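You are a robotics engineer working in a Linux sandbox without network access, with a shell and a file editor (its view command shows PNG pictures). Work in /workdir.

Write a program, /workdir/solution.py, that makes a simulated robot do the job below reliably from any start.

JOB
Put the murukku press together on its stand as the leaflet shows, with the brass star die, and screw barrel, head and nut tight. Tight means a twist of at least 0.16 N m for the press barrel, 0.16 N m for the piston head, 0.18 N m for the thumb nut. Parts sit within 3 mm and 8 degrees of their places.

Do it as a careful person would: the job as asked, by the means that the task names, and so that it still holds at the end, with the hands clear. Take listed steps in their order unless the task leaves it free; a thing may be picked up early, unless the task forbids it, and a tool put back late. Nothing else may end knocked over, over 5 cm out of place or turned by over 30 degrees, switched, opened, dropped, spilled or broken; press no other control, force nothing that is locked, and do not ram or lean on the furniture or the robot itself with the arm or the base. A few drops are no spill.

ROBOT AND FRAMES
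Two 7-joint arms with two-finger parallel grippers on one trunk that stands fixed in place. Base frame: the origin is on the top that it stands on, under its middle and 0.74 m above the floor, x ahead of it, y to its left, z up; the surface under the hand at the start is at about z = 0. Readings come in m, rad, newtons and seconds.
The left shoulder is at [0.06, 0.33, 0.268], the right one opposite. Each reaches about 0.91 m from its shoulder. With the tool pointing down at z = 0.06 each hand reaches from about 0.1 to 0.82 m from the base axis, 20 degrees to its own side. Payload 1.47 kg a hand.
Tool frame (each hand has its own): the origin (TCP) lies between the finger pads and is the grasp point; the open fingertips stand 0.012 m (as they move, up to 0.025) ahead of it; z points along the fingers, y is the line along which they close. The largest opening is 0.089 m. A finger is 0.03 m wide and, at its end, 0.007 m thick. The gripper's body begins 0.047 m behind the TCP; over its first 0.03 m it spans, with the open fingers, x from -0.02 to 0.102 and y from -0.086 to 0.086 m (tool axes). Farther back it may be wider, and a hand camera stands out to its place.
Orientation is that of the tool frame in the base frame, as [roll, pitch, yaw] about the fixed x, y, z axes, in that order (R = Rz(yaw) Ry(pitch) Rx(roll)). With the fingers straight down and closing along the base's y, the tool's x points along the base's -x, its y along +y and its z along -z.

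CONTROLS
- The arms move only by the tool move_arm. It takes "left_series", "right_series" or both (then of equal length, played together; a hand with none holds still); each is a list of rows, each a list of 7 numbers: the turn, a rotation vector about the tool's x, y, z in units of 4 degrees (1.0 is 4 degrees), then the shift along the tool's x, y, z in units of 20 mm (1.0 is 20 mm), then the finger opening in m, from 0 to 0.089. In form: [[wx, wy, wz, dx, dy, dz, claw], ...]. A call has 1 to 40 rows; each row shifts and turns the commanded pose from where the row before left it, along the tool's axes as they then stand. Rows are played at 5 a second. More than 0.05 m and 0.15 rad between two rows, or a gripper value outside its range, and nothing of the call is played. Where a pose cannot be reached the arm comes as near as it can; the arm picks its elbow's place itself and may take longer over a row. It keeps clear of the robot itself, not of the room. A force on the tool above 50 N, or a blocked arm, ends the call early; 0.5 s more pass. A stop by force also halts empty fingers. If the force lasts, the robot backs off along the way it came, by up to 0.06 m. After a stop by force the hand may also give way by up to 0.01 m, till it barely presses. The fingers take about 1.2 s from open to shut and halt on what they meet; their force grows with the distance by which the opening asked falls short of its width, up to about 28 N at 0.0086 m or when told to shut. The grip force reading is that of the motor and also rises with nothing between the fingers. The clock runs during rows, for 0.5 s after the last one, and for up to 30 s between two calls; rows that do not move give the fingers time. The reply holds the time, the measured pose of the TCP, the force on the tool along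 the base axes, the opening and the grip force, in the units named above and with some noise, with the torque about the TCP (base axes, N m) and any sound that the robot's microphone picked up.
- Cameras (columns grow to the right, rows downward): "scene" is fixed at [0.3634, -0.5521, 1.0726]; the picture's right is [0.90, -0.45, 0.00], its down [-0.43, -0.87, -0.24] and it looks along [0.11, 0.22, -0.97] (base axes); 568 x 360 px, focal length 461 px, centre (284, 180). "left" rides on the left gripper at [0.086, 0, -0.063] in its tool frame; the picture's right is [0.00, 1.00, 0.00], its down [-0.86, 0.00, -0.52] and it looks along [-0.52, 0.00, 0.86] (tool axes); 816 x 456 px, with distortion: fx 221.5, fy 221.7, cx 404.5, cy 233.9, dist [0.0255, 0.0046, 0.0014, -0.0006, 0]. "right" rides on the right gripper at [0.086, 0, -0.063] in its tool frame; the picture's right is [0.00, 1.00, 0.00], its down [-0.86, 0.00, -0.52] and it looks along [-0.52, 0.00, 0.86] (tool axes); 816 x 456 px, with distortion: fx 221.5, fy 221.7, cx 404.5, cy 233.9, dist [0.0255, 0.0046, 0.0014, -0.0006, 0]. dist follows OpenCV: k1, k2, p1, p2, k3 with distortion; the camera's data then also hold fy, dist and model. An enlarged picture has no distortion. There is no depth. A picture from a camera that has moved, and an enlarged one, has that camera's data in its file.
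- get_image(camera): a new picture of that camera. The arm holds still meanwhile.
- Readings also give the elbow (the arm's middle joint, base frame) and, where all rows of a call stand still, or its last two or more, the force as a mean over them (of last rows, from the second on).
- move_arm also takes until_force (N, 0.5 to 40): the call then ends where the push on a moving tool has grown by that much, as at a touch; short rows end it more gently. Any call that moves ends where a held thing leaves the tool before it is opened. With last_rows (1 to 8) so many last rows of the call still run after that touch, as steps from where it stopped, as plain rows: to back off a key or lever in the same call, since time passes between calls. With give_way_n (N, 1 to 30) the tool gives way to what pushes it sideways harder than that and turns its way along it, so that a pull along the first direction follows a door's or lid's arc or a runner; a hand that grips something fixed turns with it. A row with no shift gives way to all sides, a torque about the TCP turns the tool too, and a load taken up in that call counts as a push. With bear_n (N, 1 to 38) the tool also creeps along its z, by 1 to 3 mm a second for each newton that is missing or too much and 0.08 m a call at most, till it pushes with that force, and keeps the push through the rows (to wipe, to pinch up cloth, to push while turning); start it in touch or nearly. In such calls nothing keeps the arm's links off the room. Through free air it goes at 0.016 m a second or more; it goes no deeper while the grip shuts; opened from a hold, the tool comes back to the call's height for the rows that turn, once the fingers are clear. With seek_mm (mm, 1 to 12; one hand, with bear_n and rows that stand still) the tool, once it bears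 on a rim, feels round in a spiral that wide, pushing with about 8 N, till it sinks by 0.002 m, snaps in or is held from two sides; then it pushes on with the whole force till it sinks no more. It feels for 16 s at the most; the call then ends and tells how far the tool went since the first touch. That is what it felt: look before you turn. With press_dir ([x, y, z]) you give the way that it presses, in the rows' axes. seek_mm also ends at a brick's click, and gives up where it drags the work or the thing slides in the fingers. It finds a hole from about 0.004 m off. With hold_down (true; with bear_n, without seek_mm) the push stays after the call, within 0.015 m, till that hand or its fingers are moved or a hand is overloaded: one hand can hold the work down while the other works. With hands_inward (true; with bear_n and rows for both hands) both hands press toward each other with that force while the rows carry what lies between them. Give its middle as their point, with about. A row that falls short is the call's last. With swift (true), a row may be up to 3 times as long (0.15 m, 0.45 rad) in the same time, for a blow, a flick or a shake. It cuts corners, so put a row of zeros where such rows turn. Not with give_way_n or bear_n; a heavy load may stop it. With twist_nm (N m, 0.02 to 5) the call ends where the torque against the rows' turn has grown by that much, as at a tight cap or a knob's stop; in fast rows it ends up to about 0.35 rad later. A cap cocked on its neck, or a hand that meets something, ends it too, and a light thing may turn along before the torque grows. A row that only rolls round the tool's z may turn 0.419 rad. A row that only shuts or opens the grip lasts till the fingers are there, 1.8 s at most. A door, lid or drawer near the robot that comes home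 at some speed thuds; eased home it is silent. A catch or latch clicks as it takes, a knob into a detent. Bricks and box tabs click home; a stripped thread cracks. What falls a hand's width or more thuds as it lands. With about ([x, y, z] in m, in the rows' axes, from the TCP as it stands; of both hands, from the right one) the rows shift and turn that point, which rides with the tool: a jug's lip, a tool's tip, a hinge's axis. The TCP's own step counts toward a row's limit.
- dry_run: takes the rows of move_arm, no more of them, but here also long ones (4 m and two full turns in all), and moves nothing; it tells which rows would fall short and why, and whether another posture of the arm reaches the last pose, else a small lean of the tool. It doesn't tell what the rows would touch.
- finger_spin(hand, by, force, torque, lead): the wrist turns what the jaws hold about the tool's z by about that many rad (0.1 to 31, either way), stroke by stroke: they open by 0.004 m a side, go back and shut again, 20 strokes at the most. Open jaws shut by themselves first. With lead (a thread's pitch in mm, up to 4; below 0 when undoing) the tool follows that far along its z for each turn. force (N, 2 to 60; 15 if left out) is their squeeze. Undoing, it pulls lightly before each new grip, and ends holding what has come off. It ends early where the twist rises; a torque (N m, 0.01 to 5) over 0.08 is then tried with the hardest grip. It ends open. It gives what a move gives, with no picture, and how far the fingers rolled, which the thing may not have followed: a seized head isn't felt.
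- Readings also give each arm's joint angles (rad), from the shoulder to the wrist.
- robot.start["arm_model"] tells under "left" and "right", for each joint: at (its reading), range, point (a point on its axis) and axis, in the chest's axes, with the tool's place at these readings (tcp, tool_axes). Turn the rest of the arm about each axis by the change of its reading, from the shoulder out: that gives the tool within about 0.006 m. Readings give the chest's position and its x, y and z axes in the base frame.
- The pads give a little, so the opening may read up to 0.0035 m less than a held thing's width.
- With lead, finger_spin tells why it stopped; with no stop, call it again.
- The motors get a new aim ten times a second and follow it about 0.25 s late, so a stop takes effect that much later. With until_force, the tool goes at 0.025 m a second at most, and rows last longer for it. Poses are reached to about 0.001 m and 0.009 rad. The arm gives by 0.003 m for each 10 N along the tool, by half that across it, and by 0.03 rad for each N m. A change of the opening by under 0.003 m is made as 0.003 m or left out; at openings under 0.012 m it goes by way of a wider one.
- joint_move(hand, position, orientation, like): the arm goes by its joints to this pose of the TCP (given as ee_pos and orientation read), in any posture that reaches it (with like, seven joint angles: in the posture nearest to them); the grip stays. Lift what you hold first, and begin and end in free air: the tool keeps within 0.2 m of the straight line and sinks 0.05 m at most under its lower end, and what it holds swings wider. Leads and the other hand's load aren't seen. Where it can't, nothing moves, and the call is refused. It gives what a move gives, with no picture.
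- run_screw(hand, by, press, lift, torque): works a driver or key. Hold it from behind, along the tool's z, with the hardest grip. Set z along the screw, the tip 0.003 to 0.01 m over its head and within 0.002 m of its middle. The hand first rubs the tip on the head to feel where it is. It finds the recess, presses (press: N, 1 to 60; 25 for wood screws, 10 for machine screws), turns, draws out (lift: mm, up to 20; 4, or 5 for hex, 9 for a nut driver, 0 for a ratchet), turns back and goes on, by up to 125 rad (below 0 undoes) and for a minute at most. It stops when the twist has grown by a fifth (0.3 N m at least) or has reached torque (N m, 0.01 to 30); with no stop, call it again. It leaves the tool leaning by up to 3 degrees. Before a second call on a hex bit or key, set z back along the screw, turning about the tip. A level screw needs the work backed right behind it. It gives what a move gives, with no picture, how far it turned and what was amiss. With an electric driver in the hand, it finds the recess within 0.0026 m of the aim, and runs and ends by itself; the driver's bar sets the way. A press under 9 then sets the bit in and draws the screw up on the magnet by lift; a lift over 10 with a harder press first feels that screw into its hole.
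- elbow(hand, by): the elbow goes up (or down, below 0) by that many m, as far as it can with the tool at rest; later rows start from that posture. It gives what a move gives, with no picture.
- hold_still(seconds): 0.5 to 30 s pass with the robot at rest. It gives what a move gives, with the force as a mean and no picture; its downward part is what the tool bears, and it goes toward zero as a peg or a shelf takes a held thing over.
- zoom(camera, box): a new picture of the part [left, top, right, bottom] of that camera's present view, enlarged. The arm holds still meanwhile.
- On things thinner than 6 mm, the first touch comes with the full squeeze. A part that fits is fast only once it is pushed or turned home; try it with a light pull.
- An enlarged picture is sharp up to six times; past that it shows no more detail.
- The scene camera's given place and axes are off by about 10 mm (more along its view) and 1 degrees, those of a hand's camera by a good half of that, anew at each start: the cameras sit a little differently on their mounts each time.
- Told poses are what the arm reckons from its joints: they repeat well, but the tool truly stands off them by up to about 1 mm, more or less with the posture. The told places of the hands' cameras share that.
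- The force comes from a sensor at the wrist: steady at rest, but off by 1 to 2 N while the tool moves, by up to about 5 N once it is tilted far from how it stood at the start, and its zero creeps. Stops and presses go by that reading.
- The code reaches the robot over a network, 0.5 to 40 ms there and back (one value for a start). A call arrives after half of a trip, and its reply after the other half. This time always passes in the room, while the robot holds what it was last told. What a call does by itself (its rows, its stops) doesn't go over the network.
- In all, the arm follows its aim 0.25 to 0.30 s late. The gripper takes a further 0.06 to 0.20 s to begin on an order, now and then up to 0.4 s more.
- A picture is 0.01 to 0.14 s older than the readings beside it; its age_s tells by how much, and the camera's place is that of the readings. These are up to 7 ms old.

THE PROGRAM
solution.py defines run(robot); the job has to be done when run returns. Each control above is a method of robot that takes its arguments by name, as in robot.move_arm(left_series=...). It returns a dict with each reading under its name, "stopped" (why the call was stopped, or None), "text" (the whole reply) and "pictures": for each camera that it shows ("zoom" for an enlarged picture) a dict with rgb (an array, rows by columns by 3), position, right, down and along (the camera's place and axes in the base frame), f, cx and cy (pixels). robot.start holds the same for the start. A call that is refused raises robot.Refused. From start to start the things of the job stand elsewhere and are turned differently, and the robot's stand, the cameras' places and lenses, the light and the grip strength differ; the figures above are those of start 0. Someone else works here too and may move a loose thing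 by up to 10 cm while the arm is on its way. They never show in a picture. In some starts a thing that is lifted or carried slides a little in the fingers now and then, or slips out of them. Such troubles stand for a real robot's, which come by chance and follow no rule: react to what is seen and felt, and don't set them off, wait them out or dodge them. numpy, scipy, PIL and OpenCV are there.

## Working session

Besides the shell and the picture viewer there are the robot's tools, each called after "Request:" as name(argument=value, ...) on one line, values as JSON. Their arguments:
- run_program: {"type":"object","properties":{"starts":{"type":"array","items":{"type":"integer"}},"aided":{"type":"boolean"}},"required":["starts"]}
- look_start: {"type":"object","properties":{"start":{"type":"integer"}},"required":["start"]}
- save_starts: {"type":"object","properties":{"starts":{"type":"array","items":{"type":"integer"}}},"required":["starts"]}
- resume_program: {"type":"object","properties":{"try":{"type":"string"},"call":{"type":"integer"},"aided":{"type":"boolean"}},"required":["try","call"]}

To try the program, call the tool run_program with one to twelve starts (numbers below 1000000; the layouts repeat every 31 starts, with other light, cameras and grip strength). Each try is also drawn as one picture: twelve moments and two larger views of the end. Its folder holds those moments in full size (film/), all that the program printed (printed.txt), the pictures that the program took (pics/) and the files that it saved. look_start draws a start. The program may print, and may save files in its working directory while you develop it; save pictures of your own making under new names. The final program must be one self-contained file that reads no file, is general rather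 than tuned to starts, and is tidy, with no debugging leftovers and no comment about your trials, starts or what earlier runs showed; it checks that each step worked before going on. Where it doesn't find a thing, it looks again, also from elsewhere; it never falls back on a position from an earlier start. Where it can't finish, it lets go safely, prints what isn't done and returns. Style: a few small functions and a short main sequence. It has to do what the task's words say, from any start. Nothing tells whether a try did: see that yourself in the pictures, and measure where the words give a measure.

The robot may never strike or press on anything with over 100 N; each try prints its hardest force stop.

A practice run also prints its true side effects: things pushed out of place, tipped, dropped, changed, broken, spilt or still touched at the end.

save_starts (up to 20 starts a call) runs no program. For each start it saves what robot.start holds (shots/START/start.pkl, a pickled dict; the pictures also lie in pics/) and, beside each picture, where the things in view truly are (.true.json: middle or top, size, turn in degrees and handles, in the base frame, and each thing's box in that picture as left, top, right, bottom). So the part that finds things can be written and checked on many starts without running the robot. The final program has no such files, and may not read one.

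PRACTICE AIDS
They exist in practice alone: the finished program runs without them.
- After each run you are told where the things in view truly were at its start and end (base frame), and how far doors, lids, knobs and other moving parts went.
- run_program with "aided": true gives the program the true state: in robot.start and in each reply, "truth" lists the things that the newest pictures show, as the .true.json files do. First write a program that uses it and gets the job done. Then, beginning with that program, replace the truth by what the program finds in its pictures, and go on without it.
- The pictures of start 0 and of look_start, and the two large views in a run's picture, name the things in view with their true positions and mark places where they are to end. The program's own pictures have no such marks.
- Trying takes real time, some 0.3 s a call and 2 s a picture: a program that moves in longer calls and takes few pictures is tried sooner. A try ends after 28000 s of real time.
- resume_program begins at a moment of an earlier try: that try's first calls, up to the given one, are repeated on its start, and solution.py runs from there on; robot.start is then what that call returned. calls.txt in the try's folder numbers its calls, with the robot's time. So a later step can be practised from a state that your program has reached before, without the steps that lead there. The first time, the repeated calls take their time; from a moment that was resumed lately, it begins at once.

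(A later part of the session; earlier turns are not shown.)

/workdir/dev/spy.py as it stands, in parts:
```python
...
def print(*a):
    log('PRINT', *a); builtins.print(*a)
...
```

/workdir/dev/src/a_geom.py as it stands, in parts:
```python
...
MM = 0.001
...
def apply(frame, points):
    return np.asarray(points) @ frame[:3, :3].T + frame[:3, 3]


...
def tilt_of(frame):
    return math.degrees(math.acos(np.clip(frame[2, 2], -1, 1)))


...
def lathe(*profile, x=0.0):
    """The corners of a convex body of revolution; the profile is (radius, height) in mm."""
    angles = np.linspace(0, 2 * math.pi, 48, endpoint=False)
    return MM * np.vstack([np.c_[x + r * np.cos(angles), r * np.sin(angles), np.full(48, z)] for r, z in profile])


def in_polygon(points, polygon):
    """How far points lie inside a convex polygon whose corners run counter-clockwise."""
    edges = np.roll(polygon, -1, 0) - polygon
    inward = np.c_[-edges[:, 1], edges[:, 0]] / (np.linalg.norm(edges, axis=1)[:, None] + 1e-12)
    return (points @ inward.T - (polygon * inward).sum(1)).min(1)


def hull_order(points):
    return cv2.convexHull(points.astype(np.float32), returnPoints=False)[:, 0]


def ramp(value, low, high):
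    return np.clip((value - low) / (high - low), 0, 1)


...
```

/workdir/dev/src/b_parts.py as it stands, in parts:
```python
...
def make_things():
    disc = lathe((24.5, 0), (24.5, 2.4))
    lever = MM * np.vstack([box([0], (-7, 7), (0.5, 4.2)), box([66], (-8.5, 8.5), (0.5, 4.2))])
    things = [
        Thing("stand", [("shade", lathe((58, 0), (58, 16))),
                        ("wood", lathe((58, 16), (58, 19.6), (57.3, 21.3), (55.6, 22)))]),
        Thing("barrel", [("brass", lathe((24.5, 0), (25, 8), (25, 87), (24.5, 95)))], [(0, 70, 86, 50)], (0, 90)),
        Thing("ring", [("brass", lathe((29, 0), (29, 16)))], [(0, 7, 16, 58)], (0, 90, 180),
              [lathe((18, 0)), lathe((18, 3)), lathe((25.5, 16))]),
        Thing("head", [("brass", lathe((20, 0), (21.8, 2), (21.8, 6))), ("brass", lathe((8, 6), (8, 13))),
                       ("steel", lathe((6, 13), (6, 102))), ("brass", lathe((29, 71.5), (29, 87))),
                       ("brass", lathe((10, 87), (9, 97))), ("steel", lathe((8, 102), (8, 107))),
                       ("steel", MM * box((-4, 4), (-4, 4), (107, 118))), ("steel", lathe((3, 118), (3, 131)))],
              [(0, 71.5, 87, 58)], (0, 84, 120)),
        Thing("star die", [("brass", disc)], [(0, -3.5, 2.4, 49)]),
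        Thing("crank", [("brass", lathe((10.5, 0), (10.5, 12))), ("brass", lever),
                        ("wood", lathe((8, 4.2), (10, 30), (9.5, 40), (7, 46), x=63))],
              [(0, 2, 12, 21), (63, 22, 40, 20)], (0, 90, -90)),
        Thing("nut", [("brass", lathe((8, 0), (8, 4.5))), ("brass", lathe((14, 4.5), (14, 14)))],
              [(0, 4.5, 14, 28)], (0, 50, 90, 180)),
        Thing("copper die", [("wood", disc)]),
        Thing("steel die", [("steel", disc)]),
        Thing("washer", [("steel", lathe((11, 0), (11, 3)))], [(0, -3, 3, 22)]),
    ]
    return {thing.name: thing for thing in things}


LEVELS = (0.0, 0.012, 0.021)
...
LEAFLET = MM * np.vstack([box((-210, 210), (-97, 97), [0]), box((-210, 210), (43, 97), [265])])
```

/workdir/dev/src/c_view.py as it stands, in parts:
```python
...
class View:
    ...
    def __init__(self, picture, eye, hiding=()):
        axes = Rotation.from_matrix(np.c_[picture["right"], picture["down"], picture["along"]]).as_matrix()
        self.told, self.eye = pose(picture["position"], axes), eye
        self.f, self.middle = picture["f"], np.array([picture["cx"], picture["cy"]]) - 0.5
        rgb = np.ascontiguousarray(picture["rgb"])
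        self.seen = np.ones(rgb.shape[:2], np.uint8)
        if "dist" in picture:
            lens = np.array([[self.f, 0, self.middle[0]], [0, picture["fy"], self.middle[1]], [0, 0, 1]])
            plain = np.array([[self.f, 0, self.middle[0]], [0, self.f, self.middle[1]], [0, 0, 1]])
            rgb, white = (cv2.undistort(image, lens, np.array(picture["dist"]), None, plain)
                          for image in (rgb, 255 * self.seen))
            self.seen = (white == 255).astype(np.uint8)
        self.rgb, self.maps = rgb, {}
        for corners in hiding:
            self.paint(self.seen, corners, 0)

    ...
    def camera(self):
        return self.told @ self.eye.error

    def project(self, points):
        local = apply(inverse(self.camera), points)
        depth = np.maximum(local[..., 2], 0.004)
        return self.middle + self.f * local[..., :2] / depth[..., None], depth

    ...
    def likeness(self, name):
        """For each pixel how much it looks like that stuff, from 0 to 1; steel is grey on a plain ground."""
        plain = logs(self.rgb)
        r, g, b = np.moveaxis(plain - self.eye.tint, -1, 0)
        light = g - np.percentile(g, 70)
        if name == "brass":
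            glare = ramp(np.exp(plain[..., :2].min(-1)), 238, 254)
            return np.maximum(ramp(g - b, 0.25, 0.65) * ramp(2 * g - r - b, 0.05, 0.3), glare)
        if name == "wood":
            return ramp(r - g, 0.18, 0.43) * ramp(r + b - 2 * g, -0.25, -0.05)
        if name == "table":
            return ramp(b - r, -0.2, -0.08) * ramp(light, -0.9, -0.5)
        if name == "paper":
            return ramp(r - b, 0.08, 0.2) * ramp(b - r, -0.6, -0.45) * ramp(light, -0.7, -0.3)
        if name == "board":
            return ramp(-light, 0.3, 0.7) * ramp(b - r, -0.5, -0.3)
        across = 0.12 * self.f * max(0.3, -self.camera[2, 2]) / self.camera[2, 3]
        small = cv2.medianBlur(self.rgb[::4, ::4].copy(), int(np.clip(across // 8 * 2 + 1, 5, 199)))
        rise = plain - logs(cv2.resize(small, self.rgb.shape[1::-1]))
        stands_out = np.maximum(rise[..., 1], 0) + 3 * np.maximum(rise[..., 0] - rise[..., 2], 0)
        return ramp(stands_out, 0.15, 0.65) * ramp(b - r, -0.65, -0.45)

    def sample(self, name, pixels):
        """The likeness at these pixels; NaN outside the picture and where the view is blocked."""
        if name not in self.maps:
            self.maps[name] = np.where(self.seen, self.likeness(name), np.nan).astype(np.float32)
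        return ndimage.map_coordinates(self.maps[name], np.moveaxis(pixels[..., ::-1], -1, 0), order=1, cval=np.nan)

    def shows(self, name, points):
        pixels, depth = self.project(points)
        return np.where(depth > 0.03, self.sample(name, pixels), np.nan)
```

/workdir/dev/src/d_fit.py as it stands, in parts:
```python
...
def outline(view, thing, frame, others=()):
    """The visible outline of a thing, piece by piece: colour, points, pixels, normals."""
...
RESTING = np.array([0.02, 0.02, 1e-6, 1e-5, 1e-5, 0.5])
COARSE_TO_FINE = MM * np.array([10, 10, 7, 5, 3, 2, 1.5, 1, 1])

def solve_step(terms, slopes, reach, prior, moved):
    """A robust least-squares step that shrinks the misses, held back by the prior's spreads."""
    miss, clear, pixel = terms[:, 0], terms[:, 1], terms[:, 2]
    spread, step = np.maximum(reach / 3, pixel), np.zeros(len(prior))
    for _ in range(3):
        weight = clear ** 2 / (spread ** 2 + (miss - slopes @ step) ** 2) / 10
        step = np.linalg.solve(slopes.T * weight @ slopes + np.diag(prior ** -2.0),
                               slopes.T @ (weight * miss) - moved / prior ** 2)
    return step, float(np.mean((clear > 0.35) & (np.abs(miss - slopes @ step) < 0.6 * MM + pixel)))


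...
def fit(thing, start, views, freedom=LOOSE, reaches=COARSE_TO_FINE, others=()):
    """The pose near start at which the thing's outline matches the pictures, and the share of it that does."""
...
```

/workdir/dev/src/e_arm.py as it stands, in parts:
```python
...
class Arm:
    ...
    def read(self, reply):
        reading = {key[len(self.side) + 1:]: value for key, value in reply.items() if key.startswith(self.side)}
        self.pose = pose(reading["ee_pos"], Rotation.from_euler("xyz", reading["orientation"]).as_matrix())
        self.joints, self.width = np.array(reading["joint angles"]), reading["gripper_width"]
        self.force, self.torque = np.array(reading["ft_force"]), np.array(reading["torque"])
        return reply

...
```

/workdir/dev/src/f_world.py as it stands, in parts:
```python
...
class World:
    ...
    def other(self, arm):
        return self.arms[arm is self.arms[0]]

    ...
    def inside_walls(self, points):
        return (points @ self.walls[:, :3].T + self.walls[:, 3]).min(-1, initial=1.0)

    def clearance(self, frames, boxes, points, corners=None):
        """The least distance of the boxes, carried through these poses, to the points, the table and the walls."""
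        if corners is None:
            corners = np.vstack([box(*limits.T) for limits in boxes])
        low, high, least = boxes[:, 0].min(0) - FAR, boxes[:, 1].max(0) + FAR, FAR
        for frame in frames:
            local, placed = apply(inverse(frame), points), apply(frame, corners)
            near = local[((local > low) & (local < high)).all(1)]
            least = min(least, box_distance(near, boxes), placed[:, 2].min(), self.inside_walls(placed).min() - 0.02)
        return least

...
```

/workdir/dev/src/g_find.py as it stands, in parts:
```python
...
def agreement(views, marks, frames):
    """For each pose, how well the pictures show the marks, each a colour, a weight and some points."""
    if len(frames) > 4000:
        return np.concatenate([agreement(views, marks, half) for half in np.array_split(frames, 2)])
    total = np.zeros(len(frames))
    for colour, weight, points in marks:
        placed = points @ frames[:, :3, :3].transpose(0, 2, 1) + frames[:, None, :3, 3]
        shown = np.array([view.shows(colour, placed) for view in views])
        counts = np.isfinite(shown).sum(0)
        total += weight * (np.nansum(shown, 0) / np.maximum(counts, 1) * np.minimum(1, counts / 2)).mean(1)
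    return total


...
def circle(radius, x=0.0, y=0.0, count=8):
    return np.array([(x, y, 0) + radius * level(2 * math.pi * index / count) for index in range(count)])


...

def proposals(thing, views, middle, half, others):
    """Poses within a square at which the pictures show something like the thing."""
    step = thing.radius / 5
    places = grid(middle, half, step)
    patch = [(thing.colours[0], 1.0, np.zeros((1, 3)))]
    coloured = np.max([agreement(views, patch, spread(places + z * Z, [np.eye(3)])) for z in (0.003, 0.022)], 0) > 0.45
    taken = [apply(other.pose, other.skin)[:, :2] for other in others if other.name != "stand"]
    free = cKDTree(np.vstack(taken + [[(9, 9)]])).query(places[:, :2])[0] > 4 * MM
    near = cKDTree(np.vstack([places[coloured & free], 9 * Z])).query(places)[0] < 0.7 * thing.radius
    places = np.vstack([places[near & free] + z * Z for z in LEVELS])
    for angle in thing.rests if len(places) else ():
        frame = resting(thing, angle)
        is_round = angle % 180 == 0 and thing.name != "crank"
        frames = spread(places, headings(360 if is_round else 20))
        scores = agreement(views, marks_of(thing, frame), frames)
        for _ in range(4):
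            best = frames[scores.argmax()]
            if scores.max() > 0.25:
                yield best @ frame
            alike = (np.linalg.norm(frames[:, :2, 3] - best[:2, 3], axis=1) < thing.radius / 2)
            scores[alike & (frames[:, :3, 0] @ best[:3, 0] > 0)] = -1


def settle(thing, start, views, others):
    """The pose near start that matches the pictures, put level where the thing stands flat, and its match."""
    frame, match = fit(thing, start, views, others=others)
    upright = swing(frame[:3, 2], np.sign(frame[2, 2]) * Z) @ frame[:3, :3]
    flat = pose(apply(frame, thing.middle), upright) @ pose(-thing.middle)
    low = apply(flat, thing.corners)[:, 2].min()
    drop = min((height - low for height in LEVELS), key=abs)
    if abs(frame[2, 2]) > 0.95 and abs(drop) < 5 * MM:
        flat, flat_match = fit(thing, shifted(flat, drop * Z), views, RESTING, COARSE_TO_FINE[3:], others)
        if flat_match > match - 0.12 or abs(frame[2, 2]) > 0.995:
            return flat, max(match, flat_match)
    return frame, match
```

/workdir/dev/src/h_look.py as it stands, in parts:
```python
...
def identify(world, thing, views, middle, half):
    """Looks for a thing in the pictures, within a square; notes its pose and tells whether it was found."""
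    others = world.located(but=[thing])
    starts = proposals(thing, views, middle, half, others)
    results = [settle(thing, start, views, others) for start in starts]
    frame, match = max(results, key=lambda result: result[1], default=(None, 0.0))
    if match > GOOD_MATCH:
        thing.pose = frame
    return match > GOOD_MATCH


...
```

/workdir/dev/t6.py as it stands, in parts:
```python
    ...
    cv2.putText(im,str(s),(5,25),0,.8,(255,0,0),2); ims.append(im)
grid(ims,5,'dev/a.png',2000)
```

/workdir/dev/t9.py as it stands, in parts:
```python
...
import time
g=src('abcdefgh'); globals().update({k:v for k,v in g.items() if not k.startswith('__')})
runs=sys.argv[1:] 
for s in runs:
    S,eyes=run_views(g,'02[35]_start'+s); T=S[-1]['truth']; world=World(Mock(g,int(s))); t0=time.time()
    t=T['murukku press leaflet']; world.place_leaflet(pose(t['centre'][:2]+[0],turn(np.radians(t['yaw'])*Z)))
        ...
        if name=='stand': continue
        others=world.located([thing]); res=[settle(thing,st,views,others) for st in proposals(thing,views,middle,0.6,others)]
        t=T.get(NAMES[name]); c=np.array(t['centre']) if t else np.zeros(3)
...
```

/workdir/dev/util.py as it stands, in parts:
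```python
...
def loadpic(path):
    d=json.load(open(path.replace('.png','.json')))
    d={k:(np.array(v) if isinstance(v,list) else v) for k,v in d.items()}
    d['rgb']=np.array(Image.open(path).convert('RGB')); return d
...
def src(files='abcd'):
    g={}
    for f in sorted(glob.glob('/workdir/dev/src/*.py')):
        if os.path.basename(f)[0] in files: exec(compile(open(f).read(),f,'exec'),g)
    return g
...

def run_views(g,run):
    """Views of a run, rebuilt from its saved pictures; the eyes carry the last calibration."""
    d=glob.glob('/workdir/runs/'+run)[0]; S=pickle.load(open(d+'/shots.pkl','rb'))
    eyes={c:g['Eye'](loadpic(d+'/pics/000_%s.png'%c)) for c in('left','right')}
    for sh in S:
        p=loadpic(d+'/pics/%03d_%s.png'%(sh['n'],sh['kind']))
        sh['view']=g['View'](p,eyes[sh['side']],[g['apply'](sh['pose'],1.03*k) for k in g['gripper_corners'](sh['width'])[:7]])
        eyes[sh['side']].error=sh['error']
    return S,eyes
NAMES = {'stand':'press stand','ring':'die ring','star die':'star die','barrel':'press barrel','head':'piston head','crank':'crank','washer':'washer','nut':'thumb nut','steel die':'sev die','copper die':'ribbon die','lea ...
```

```bash
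cd /workdir; python - <<'E'
s=open('dev/util.py').read()
s=s.replace('''    for sh in S:
        p=loadpic(d+'/pics/%03d_%s.png'%(sh['n'],sh['kind']))
''','''    files={k:sorted((f for f in glob.glob(d+'/pics/*_%s.png'%k) if '/000_' not in f),key=lambda f:int(os.path.basename(f).split('_')[0])) for k in('zoom','left','right')}
    for sh in S:
        sh['file']=files[sh['kind']].pop(0)
        if want and not want(sh): continue
        p=loadpic(sh['file'])
''').replace('def run_views(g,run):','def run_views(g,run,want=None):')
s=s.replace('''        eyes[sh['side']].error=sh['error']
''','''    for sh in S: eyes[sh['side']].error=sh['error']
''')
open('dev/util.py','w').write(s)
E
(python dev/t9.py 0 1 13 3 6 8 11 16 > /tmp/o1 2>&1 &  python dev/t9.py 18 20 22 24 25 26 29 > /tmp/o2 2>&1; wait); cat /tmp/o1 /tmp/o2
```

```text
0: barr 0.58/0.27 4 | ring 0.68/0.44 2 | head 0.40/0.33 5! | star 0.91/0.38 1 | cran 0.85/0.23 1 | nut 0.76/0.41 2 T45/0 | copp 0.81/0.00 2 | stee 0.73/0.46 1 | wash 0.84/0.63 2 T10/0 | 76s
1: barr 0.70/0.34 2 | ring 0.86/0.47 1 | head 0.60/0.35 2 | star 0.93/0.37 1 | cran 0.94/0.27 2 | nut 0.76/0.52 2 | copp 0.70/0.00 2 | stee 0.75/0.28 1 | wash 0.94/0.00 1 | 44s
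13: barr 0.60/0.22 1 | ring 0.80/0.39 1 | head 0.47/0.24 2! | star 0.84/0.27 1 | cran 0.76/0.28 1 | nut 0.91/0.64 3 T27/0 | copp 0.58/0.44 0 | stee 0.71/0.30 1 | wash 0.90/0.00 1 | 65s
3: barr 0.63/0.24 1 | ring 0.70/0.48 3 | head 0.61/0.34 1 | star 0.80/0.38 1 | cran 0.85/0.28 1 | nut 0.93/0.73 1 | copp 0.55/0.00 2 | stee 0.89/0.49 1 | wash 0.93/0.00 1 | 44s
6: barr 0.61/0.32 2 | ring 0.71/0.49 1 | head 0.56/0.30 1 | star 0.99/0.56 1 | cran 0.76/0.35 2 | nut 0.90/0.45 0 | copp 0.59/0.48 1 | stee 1.00/0.40 1 | wash 0.97/0.86 1 | 88s
8: barr 0.46/0.27 2! | ring 0.69/0.52 0 | head 0.61/0.34 1 | star 0.96/0.40 1 | cran 0.81/0.26 1 | nut 0.97/0.34 3 T9/0 | copp 0.73/0.09 1 | stee 0.78/0.44 1 | wash 0.80/0.36 3 T7/0 | 44s
11: barr 0.61/0.24 2 | ring 0.69/0.46 2 | head 0.47/0.41 2! | star 1.00/0.29 1 | cran 0.80/0.48 1 | nut 0.76/0.47 3 T15/0 | copp 0.68/0.39 2 | stee 0.78/0.31 1 | wash 0.96/0.37 3 T7/0 | 39s
16: barr 0.46/0.34 2! | ring 0.51/0.45 2 | head 0.47/0.34 3! | star 0.87/0.32 2 | cran 0.78/0.25 2 | nut 0.93/0.49 0 | copp 0.54/0.00 4 | stee 0.77/0.32 4 T11/0 | wash 0.77/0.35 4 | 40s
18: barr 0.52/0.25 0 | ring 0.57/0.29 1 | head 0.54/0.28 2 | star 0.87/0.62 1 | cran 0.87/0.27 1 | nut 0.86/0.68 3 T15/0 | copp 0.62/0.00 2 | stee 0.90/0.24 1 | wash 0.79/0.58 1 | 47s
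20: barr 0.59/0.24 1 | ring 0.80/0.33 2 | head 0.64/0.26 2 | star 0.99/0.26 1 | cran 0.88/0.29 2 | nut 0.94/0.53 2 | copp 0.59/0.42 1 | stee 0.82/0.38 2 | wash 0.80/0.32 3 | 39s
22: barr 0.75/0.24 2 | ring 0.72/0.39 2 | head 0.53/0.27 2 | star 0.88/0.29 2 | cran 0.78/0.27 1 | nut 0.81/0.58 3 T10/0 | copp 0.57/0.00 1 | stee 0.84/0.48 2 | wash 0.95/0.00 3 T7/0 | 43s
24: barr 0.61/0.36 1 T96/90 | ring 0.71/0.55 1 | head 0.60/0.39 1 | star 0.82/0.34 1 | cran 0.87/0.30 2 | nut 0.99/0.54 3 T6/0 | copp 0.77/0.00 1 | stee 0.74/0.51 1 | wash 0.85/0.80 1 | 42s
25: barr 0.57/0.29 3 | ring 0.61/0.37 3 | head 0.52/0.30 2 | star 0.95/0.40 3 | cran 0.74/0.34 2 | nut 0.95/0.55 0 | copp 0.62/0.00 4 T9/0 | stee 0.80/0.41 3 | wash 0.84/0.00 2 T7/0 | 49s
26: barr 0.60/0.26 2 | ring 0.80/0.29 1 | head 0.50/0.20 2! | star 0.99/0.00 1 | cran 0.81/0.30 1 | nut 0.75/0.45 2 | copp 0.65/0.00 1 | stee 0.70/0.47 1 | wash 0.82/0.45 1 | 44s
29: barr 0.56/0.19 2 | ring 0.73/0.27 1 | head 0.58/0.26 2 | star 0.99/0.20 1 | cran 0.95/0.20 1 | nut 0.85/0.39 2 | copp 0.67/0.00 4 T8/0 | stee 0.68/0.00 1 | wash 0.85/0.00 2 | 94s
```

```bash
cd /workdir; cat > dev/t10.py <<'E'
from mock import *
g=src('abcdefgh'); globals().update({k:v for k,v in g.items() if not k.startswith('__')})
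ims=[]
for s,name in [a.split(':') for a in sys.argv[1:]]:
    name=name.replace('_',' ')
    S,eyes=run_views(g,'02[35]_start'+s,lambda sh:sh['tag']=='inspect '+name); T=S[-1]['truth']; thing=make_things()[name]
    views=[sh['view'] for sh in S if 'view' in sh]; c=np.array(T[NAMES[name]]['centre'])
    f,m=max((settle(thing,st,views,[]) for st in proposals(thing,views,c,0.03,[])),key=lambda r:r[1])
    print(s,name,m,apply(f,thing.middle)-c,tilt_of(f),T[NAMES[name]]['tilt'])
    for v in views:
        p,d=v.project(c); h=int(1.15*thing.radius*v.f/d); k=330/(2*h)
        M=np.array([[k,0,165-k*p[0]],[0,k,165-k*p[1]]])
        for im in (v.rgb,np.uint8(255*np.dstack([v.likeness(thing.colours[0])]*3))):
            im=cv2.warpAffine(im,M,(330,330))
            for _,P,uv,n in outline(v,thing,f):
                for u in (uv@M[:,:2].T+M[:,2])[::2]: cv2.circle(im,(int(round(u[0])),int(round(u[1]))),1,(255,0,255),-1)
            ims.append(im)
grid=sys.modules['util'].grid; grid(ims,8,'dev/a.png',1900)
E
python dev/t10.py 16:barrel 8:barrel 0:head 11:head 16:ring 13:nut 18:washer 16:star_die
```

```text
16 barrel 0.6433333333333333 [-0.0009 -0.001   0.0006] 89.563632248469 90
8 barrel 0.6266666666666667 [-0.0005 -0.0004 -0.    ] 79.63958879961531 101
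0 head 0.5347222222222222 [-0.0004  0.0009 -0.0012] 88.89114105391215 93
11 head 0.5136054421768708 [-0.0006 -0.0004  0.0005] 83.07651997713317 83
16 ring 0.7202072538860104 [-0.0009 -0.0012  0.0015] 25.13723354734884 25
13 nut 0.975 [-0.001   0.0004  0.    ] 0.0 0
18 washer 0.9662921348314607 [-0.0014 -0.0008 -0.0005] 8.537736462515939e-07 0
16 star die 1.0 [-0.0009  0.0003  0.0002] 8.537736462515939e-07 0
```

View /workdir/dev/a.png

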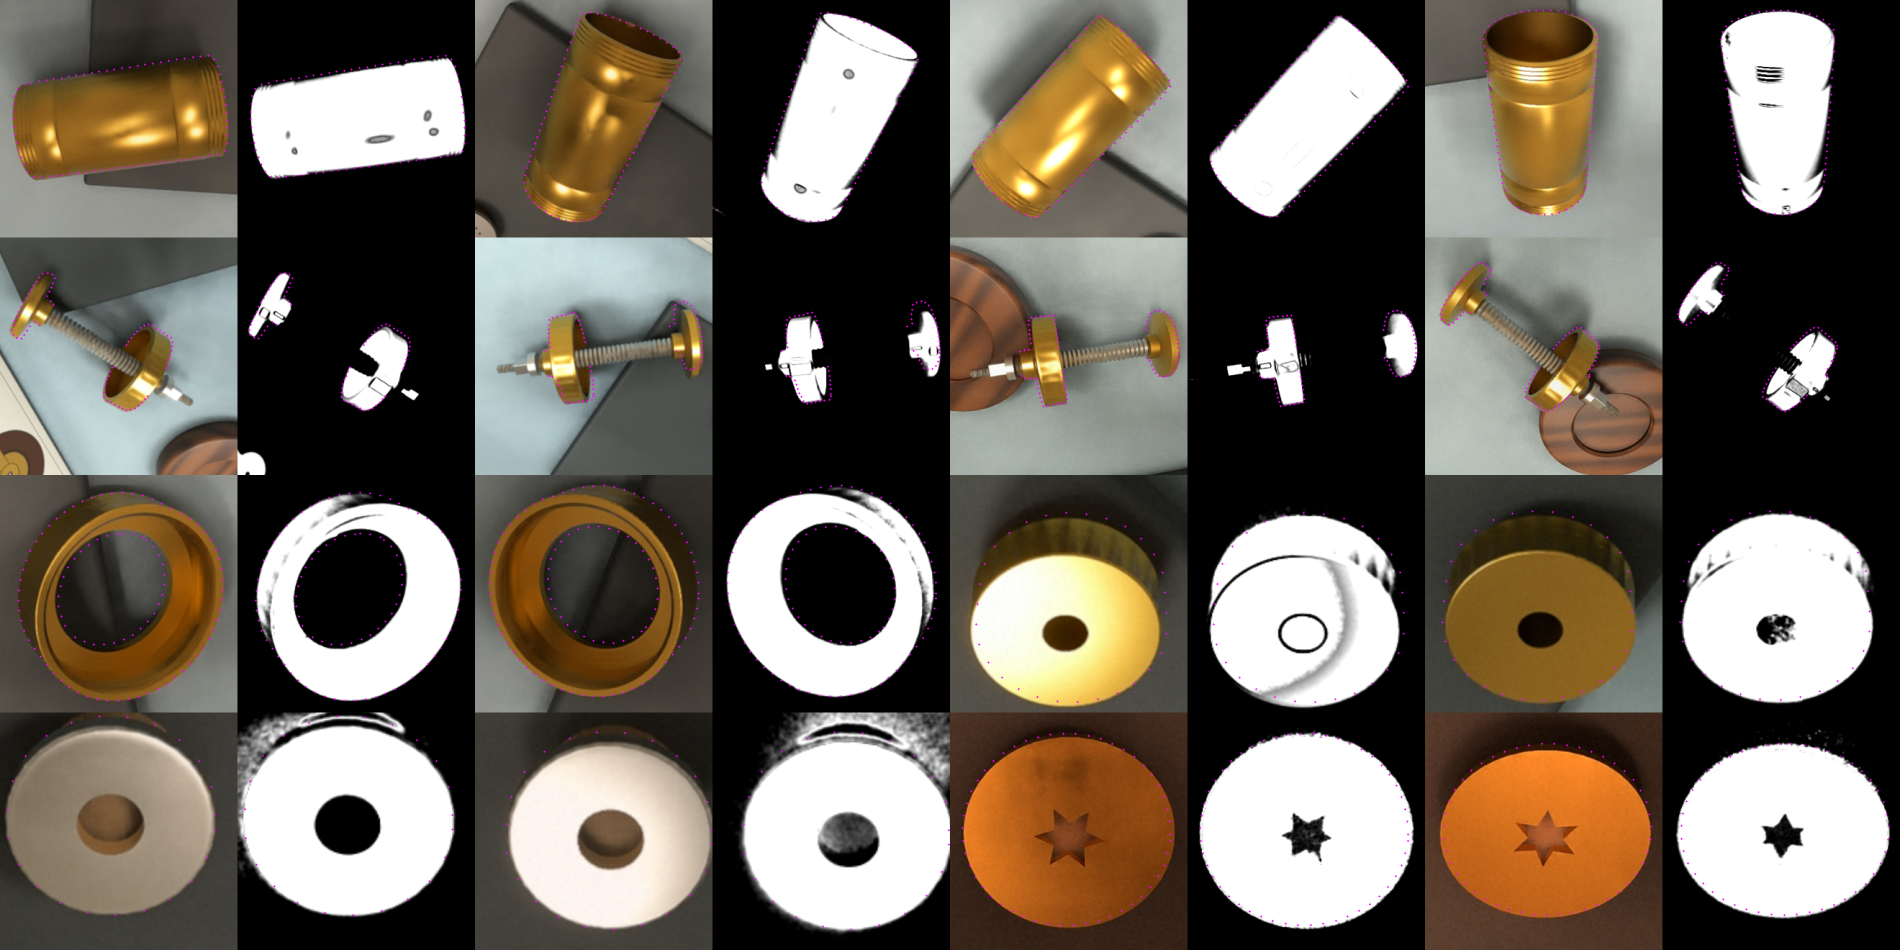

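```bash
cd /workdir; python - <<'E'
def sub(f,*pairs):
    s=open('/workdir/dev/src/'+f).read()
    for a,b in zip(pairs[::2],pairs[1::2]):
        assert a in s,(f,a); s=s.replace(a,b)
    open('/workdir/dev/src/'+f,'w').write(s)
open('/workdir/dev/ed.py','w').write('''def sub(f,*pairs):
    f=f if '/' in f else '/workdir/dev/src/'+f
    s=open(f).read()
    for a,b in zip(pairs[::2],pairs[1::2]):
        assert a in s,(f,a); s=s.replace(a,b)
    open(f,'w').write(s)
def cut(f,a,b,new):
    f=f if '/' in f else '/workdir/dev/src/'+f
    s=open(f).read(); i=s.index(a); j=s.index(b,i) if b else len(s)
    open(f,'w').write(s[:i]+new+s[j:])
''')
sub('b_parts.py','lathe((24.5, 0), (25, 8), (25, 87), (24.5, 95))','lathe((24.5, 0), (24.5, 95))')
sub('c_view.py','ramp(g - b, 0.25, 0.65) * ramp(2 * g - r - b, 0.05, 0.3)','ramp(g - b, 0.2, 0.5) * ramp(2 * g - r - b, 0.02, 0.22)',
'''    def shows(self''','''    def covers(self, point):
        pixel, depth = self.project(point)
        return depth > 0.03 and (0 < pixel).all() and (pixel < self.seen.shape[::-1]).all()

    def shows(self''')
sub('d_fit.py','< 0.6 * MM + pixel','< 1.0 * MM + pixel','MM * np.array([10, 10, 7, 5, 3, 2, 1.5, 1, 1])','MM * np.array([10, 8, 5, 3, 2, 1.5, 1.5])')
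sub('g_find.py','''    places = np.vstack([places[near & free] + z * Z for z in LEVELS])
''','''    places, found = np.vstack([places[near & free] + z * Z for z in LEVELS]), []
''','''        for _ in range(4):
            best = frames[scores.argmax()]
            if scores.max() > 0.25:
                yield best @ frame
''','''        for _ in range(3):
            best = frames[scores.argmax()]
            found.append((scores.max(), best @ frame))
''','''(frames[:, :3, 0] @ best[:3, 0] > 0)] = -1
''','''(frames[:, :3, 0] @ best[:3, 0] > 0)] = -1
    least = max([0.25] + [0.7 * score for score, _ in found])
    return [frame for score, frame in found if score >= least]
''','''    frame, match = fit(thing, start, views, others=others)
    upright''','''    place = apply(start, thing.middle)
    views = sorted((view for view in views if view.covers(place)), key=lambda view: np.linalg.norm(view.camera[:3, 3] - place))[:4]
    others = [other for other in others if np.linalg.norm(other.centre - place) < other.radius + thing.radius + 0.06]
    if len(views) < 2:
        return start, 0.0
    frame, match = fit(thing, start, views, others=others)
    upright''','COARSE_TO_FINE[3:]','COARSE_TO_FINE[2:]',
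'''        shown = np.array([view.shows(colour, placed) for view in views])''','''        shown = np.array([view.shows(colour, placed) for view in views])''')
sub('c_view.py','''        pixels, depth = self.project(points)
        return np.where(depth > 0.03, self.sample(name, pixels), np.nan)''','''        """The likeness at the nearest pixel to each point."""
        local = points.astype(np.float32) @ np.float32(self.camera[:3, :3]) - np.float32(self.camera[:3, 3] @ self.camera[:3, :3])
        scale = self.f / np.maximum(local[..., 2], 1e-4)
        image = self.colour(name)
        u, v = (np.clip(local[..., axis] * scale + np.float32(self.middle[axis] + 0.5), 0, size - 1).astype(np.intp)
                for axis, size in enumerate(image.shape[::-1]))
        return image[v, u]''',
'''    def sample(self, name, pixels):
        """The likeness at these pixels; NaN outside the picture and where the view is blocked."""
        if name not in self.maps:
            self.maps[name] = np.where(self.seen, self.likeness(name), np.nan).astype(np.float32)
        return ndimage.map_coordinates(self.maps[name], np''','''    def colour(self, name):
        """The likeness, with NaN where the view is blocked and along the picture's border."""
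        if name not in self.maps:
            self.maps[name] = np.where(self.seen, self.likeness(name), np.nan).astype(np.float32)
        return self.maps[name]

    def sample(self, name, pixels):
        return ndimage.map_coordinates(self.colour(name), np''',
'''        self.rgb, self.maps = rgb, {}
''','''        self.rgb, self.maps = rgb, {}
        self.seen[[0, -1]] = self.seen[:, [0, -1]] = 0
''')
E
(python dev/t9.py 0 1 13 3 6 8 11 16 > /tmp/o1 2>&1 &  python dev/t9.py 18 20 22 24 25 26 29 > /tmp/o2 2>&1; wait); cat /tmp/o1 /tmp/o2
```

```text
0: barr 0.93/0.26 3 | ring 0.83/0.59 2 | head 0.57/0.23 4 | star 0.89/0.00 1 | cran 0.95/0.29 1 | nut 0.95/0.00 2 T22/0 | copp 0.84/0.00 2 | stee 0.82/0.00 1 | wash 0.90/0.00 2 T9/0 | 31s
1: barr 0.92/0.45 2 | ring 0.91/0.62 0 | head 0.90/0.26 2 | star 0.90/0.00 2 | cran 0.98/0.34 2 | nut 0.91/0.00 3 | copp 0.75/0.00 2 | stee 0.77/0.31 1 | wash 0.95/0.00 1 | 14s
13: barr 0.86/0.23 1 | ring 0.97/0.29 1 | head 0.77/0.27 2 | star 0.83/0.00 0 | cran 0.85/0.29 1 | nut 1.00/0.55 0 | copp 0.69/0.00 1 | stee 0.80/0.00 1 | wash 0.92/0.00 1 | 17s
3: barr 0.91/0.25 2 | ring 0.98/0.62 2 | head 0.86/0.20 1 | star 0.80/0.00 1 | cran 0.88/0.17 1 | nut 0.98/0.64 1 | copp 0.65/0.00 2 | stee 0.91/0.00 1 | wash 0.95/0.00 1 | 15s
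6: barr 0.94/0.28 1 | ring 0.91/0.30 1 | head 0.91/0.54 1 | star 0.93/0.00 1 | cran 0.90/0.38 2 | nut 0.94/0.41 0 | copp 0.76/0.00 1 | stee 1.00/0.00 1 | wash 0.97/0.88 1 | 29s
8: barr 0.76/0.25 2 | ring 0.97/0.65 1 | head 0.85/0.31 1 | star 0.93/0.00 1 | cran 0.91/0.29 1 | nut 0.99/0.00 3 T15/0 | copp 0.77/0.00 1 | stee 0.83/0.00 1 | wash 0.84/0.43 3 T7/0 | 17s
11: barr 0.96/0.19 2 | ring 0.97/0.54 2 | head 0.74/0.60 1 | star 1.00/0.00 1 | cran 0.92/0.32 2 | nut 0.89/0.00 1 | copp 0.76/0.00 2 | stee 0.80/0.34 1 | wash 0.99/0.00 3 T7/0 | 23s
16: barr 0.79/0.17 3 | ring 0.81/0.30 2 | head 0.71/0.29 3 | star 0.89/0.00 2 | cran 0.92/0.23 2 | nut 0.99/0.49 4 T23/0 | copp 0.71/0.00 4 T6/0 | stee 0.88/0.00 4 T10/0 | wash 0.83/0.35 4 | 20s
18: barr 0.85/0.45 2 | ring 0.82/0.45 1 | head 0.74/0.27 2 | star 0.89/0.00 1 | cran 0.88/0.31 2 | nut 0.96/0.63 3 T8/0 | copp 0.64/0.00 2 | stee 0.90/0.00 1 | wash 0.90/0.00 1 | 16s
20: barr 0.94/0.28 2 | ring 0.93/0.37 2 | head 0.83/0.31 2 | star 0.99/0.00 1 | cran 0.89/0.43 1 | nut 0.98/0.00 2 | copp 0.66/0.45 1 | stee 0.84/0.33 2 | wash 0.82/0.36 3 | 14s
22: barr 0.99/0.19 2 | ring 0.94/0.48 2 | head 0.77/0.22 2 | star 0.85/0.00 2 | cran 0.87/0.00 1 | nut 0.83/0.53 3 T8/0 | copp 0.56/0.00 1 | stee 0.87/0.00 2 | wash 0.98/0.00 3 T6/0 | 17s
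24: barr 0.94/0.28 1 T94/90 | ring 0.89/0.64 1 | head 0.84/0.28 1 | star 0.89/0.00 1 | cran 0.96/0.27 2 | nut 0.99/0.64 0 | copp 0.81/0.00 1 | stee 0.78/0.55 1 | wash 0.89/0.89 768! T19/0 | 12s
25: barr 0.88/0.23 2 | ring 0.78/0.53 3 | head 0.81/0.27 1 | star 0.97/0.00 3 | cran 0.42/0.42 253! T14/27 | nut 0.99/0.50 0 | copp 0.60/0.00 4 | stee 0.84/0.00 3 | wash 0.89/0.00 1 | 15s
26: barr 0.92/0.54 1 | ring 0.97/0.29 1 | head 0.84/0.24 2 | star 0.95/0.00 1 | cran 0.96/0.20 1 | nut 0.91/0.47 1 | copp 0.69/0.00 1 | stee 0.76/0.00 1 | wash 0.87/0.45 1 | 14s
29: barr 0.90/0.22 1 | ring 0.97/0.26 1 | head 0.89/0.30 2 | star 1.00/0.00 1 | cran 0.98/0.21 1 | nut 0.89/0.00 2 | copp 0.71/0.00 4 T8/0 | stee 0.70/0.00 1 | wash 0.87/0.00 2 | 34s
```

```bash
cd /workdir; python - <<'E'
import sys; sys.path.insert(0,'dev'); from ed import *
sub('b_parts.py','(0, 90, -90))','(0, 35, -35, 90, -90))')
sub('g_find.py','0.7 * score','0.6 * score','def proposals(thing, views, middle, half, others):','def proposals(thing, views, places, others):','''    """Poses within a square at which the pictures show something like the thing."""
    step = thing.radius / 5
    places = grid(middle, half, step)
''','''    """Poses, at some of the places, at which the pictures show something like the thing."""
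''')
sub('h_look.py','''    starts = proposals(thing, views, middle, half, others)
    results = [settle(thing, start, views, others) for start in starts]
''','''    places = grid(middle, half, thing.radius / 5)
    results = [settle(thing, start, views, others) for start in proposals(thing, views, world.on_bench(places), others)]
''')
sub('f_world.py','''    def clearance(''','''    def on_bench(self, places):
        """Those of the places that are not behind a wall, under the leaflet or in the robot."""
        outline = apply(self.leaflet.pose, LEAFLET)[:, :2]
        feet = cKDTree(self.robot_skin[self.robot_skin[:, 2] < 0.05, :2])
        axes = cKDTree([(0, 0)] + [arm.chain.shoulder[:2] for arm in self.arms])
        return places[(self.inside_walls(places) > 0) & (axes.query(places[:, :2])[0] > 0.075)
                      & (in_polygon(places[:, :2], outline[hull_order(outline)]) < 0)]

    def clearance(''','''        feet = cKDTree(self.robot_skin[self.robot_skin[:, 2] < 0.05, :2])
''','')
sub('/workdir/dev/t9.py','proposals(thing,views,middle,0.6,others)','proposals(thing,views,world.on_bench(grid(middle,0.7,thing.radius/5)),others)',"""        if res:
""","""        if wrong>0.66: f=[f for f,m in res if m==wrong][0]; print('   wrong',name,apply(f,thing.middle))
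        if res:
""")
sub('/workdir/dev/t10.py','proposals(thing,views,c,0.03,[])','proposals(thing,views,g["grid"](c,0.03,thing.radius/5),[])')
E
(python dev/t9.py 6 0 > /tmp/o1 2>&1 &  python dev/t9.py 24 25 11 > /tmp/o2 2>&1; wait); cat /tmp/o1 /tmp/o2
cat > dev/t11.py <<'E'
from mock import *
import time
g=src('abcdefgh'); globals().update({k:v for k,v in g.items() if not k.startswith('__')})
for s in sys.argv[1:]:
    S,eyes=run_views(g,'02[35]_start'+s,lambda sh:sh['tag'].startswith('inspect')); T=S[-1]['truth']; things=make_things(); o=s+':'
    for name,thing in things.items():
        views=[sh['view'] for sh in S if sh['tag']=='inspect '+name]
        if not views: continue
        t=T[NAMES[name]]; c=np.array(t['centre']); others=[k for k in things.values() if k.pose is not None]
        f,m=max((settle(thing,st,views,others) for st in proposals(thing,views,g['grid'](c,0.03,thing.radius/5),others)),key=lambda r:r[1],default=(np.eye(4),0))
        thing.pose=f; d=(apply(f,thing.middle)-c)*1000; dt=min(abs(tilt_of(f)-t['tilt']),abs(180-tilt_of(f)-t['tilt']) if name=='barrel' else 99)
        o+=' %s %.2f %.1f %.1f %.1f%s |'%(name[:4],m,*d,' T%.0f/%.0f'%(tilt_of(f),t['tilt']) if dt>2.5 else '')
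    print(o,flush=True)
E
(python dev/t11.py 0 1 13 3 6 8 11 16 > /tmp/o1 2>&1 &  python dev/t11.py 18 20 22 24 25 26 29 > /tmp/o2 2>&1; wait); cat /tmp/o1 /tmp/o2
```

```text
   wrong washer [ 0.3011 -0.7124  0.0012]
6: barr 0.94/0.50 1 | ring 0.91/0.32 1 | head 0.90/0.40 1 | star 0.92/0.00 1 | cran 0.90/0.37 3 | nut 0.94/0.00 0 | copp 0.77/0.00 1 | stee 1.00/0.00 1 | wash 0.97/0.88 1 | 16s
0: barr 0.93/0.51 2 | ring 0.82/0.59 2 | head 0.57/0.36 4 | star 0.88/0.00 1 | cran 0.95/0.31 1 | nut 0.92/0.00 2 T20/0 | copp 0.84/0.00 2 | stee 0.82/0.00 1 | wash 0.90/0.65 2 T9/0 | 15s
   wrong washer [-0.1001  0.5112 -0.0011]
24: barr 0.95/0.32 1 | ring 0.88/0.63 1 | head 0.83/0.24 1 | star 0.88/0.00 1 | cran 0.96/0.27 2 | nut 0.99/0.00 0 | copp 0.81/0.00 1 | stee 0.79/0.00 1 | wash 0.89/0.89 768! T19/0 | 13s
25: barr 0.88/0.34 2 | ring 0.78/0.32 3 | head 0.83/0.45 1 | star 0.96/0.00 3 | cran 0.86/0.37 2 | nut 0.99/0.00 0 | copp 0.61/0.00 4 | stee 0.84/0.00 3 | wash 0.89/0.00 1 | 12s
11: barr 0.94/0.23 2 | ring 0.98/0.53 2 | head 0.75/0.58 1 | star 1.00/0.00 1 | cran 0.92/0.20 2 | nut 0.89/0.00 1 | copp 0.76/0.00 2 | stee 0.80/0.00 1 | wash 0.99/0.00 3 T7/0 | 16s
0: barr 0.98 -0.9 0.1 2.3 | ring 0.83 -1.0 -0.2 0.0 | head 0.68 -0.3 1.2 -0.4 T89/93 | star 0.94 -1.4 -0.7 0.2 | cran 0.99 1.0 0.1 0.0 | nut 1.00 -0.4 1.1 -0.0 | wash 0.93 0.0 0.9 -0.5 |
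1: barr 0.96 0.1 1.6 1.8 | ring 0.86 -0.2 1.2 0.0 | head 0.93 0.4 1.0 1.0 | star 0.99 -0.0 1.3 0.2 | cran 0.99 0.9 1.9 0.0 | nut 0.00 -5.0 -1.8 15.0 T0/60 | wash 0.99 0.8 1.4 -0.5 |
13: barr 0.91 -1.1 0.3 1.4 | ring 0.95 -1.8 1.5 0.0 | head 0.80 -1.0 0.5 0.4 | star 0.99 -2.0 0.8 0.2 | cran 0.94 -1.3 -1.1 0.0 | nut 1.00 -0.9 0.5 0.0 | wash 0.90 -0.4 0.4 1.7 T8/0 |
3: barr 0.89 0.1 -0.5 1.6 | ring 0.90 1.0 -0.7 1.3 | head 0.94 0.4 -0.7 0.6 | star 1.00 0.7 -0.7 0.2 | cran 0.99 1.3 -1.3 0.0 | nut 0.99 0.5 -0.5 0.0 | wash 0.99 0.4 -0.5 -0.5 |
6: barr 1.00 0.2 0.6 1.4 | ring 0.91 -0.8 0.4 0.0 | head 0.92 0.2 0.6 1.0 | star 1.00 -0.4 0.5 0.2 | cran 0.92 1.3 -0.2 1.0 T92/88 | nut 1.00 -0.1 1.0 0.0 | wash 0.97 0.1 0.7 -0.5 |
8: barr 0.93 -0.1 -0.3 0.1 | ring 0.85 0.6 -1.2 0.0 | head 0.83 -0.4 -0.8 1.6 | star 1.00 -0.0 -1.1 0.2 | cran 0.95 -0.6 -0.2 0.8 | nut 1.00 -1.0 0.2 0.0 | wash 0.93 -0.7 -0.3 -0.5 |
11: barr 0.94 -0.9 -1.7 1.7 | ring 0.96 -0.6 -1.3 0.9 | head 0.70 -0.5 -0.5 1.1 | star 0.99 -0.4 -1.4 0.2 | cran 0.78 -2.3 -0.5 0.0 | nut 0.99 0.0 -1.2 0.0 | wash 1.00 -0.6 -0.9 2.1 T8/0 |
16: barr 0.98 -0.8 -1.0 1.7 | ring 0.96 -0.7 -1.2 1.7 | head 0.72 0.2 -1.3 0.5 | star 1.00 -0.8 0.3 0.2 | cran 0.99 -1.1 0.0 0.0 | nut 0.98 0.3 -1.7 0.0 | wash 0.00 3.3 -3.4 -0.5 |
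18: barr 0.95 -0.5 -0.8 1.3 | ring 0.90 -0.9 0.8 0.0 | head 0.81 -0.4 -0.2 -1.5 | star 1.00 0.2 0.3 0.2 | cran 0.99 -2.0 0.6 0.0 | nut 0.98 -1.2 -0.3 0.0 | wash 1.00 -1.3 -0.8 -0.5 |
20: barr 0.99 -0.4 -1.4 1.4 | ring 0.85 -0.6 -1.3 0.0 | head 0.87 -1.3 -1.2 -0.2 | star 1.00 -0.4 -1.2 0.2 | cran 1.00 -0.2 -0.9 0.0 | nut 0.00 1.3 -8.1 -12.0 | wash 1.00 -1.3 -1.3 -0.5 |
22: barr 0.91 1.3 -0.2 1.2 | ring 0.88 1.7 0.2 0.0 | head 0.74 1.7 -0.3 0.5 | star 1.00 -0.1 0.6 0.2 | cran 0.92 0.7 -0.1 0.0 | nut 1.00 0.1 -0.8 0.0 | wash 1.00 0.4 0.4 2.6 T9/0 |
24: barr 0.97 -1.1 0.4 1.0 | ring 0.92 -1.1 0.8 1.2 | head 0.82 -1.0 0.3 1.8 | star 1.00 -0.8 -0.3 0.2 | cran 0.99 -0.6 1.7 2.0 | nut 1.00 -0.4 0.3 0.0 | wash 0.99 -0.2 -0.3 1.6 T8/0 |
25: barr 0.96 0.8 0.9 1.2 | ring 0.91 0.9 0.7 0.0 | head 0.83 1.0 0.8 0.9 | star 1.00 0.3 1.0 0.2 | cran 0.86 2.2 -0.9 4.3 | nut 1.00 -0.3 -0.1 0.0 | wash 0.95 1.9 -0.4 1.8 T7/0 |
26: barr 0.94 0.4 0.3 0.9 | ring 0.92 -0.3 0.3 0.0 | head 0.86 0.2 0.4 -0.5 | star 1.00 -0.3 0.8 0.2 | cran 0.95 -1.0 0.1 0.0 | nut 0.99 0.4 -0.5 -0.2 T64/59 | wash 0.97 0.3 0.1 -0.5 |
29: barr 0.96 -0.0 -0.3 1.1 | ring 0.95 -0.4 -0.4 1.3 | head 0.85 -0.3 0.0 0.9 | star 1.00 0.3 0.1 0.2 | cran 0.97 -0.6 -1.4 0.0 | nut 1.00 1.4 0.2 0.0 | wash 1.00 0.6 0.2 2.4 T9/0 |
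```

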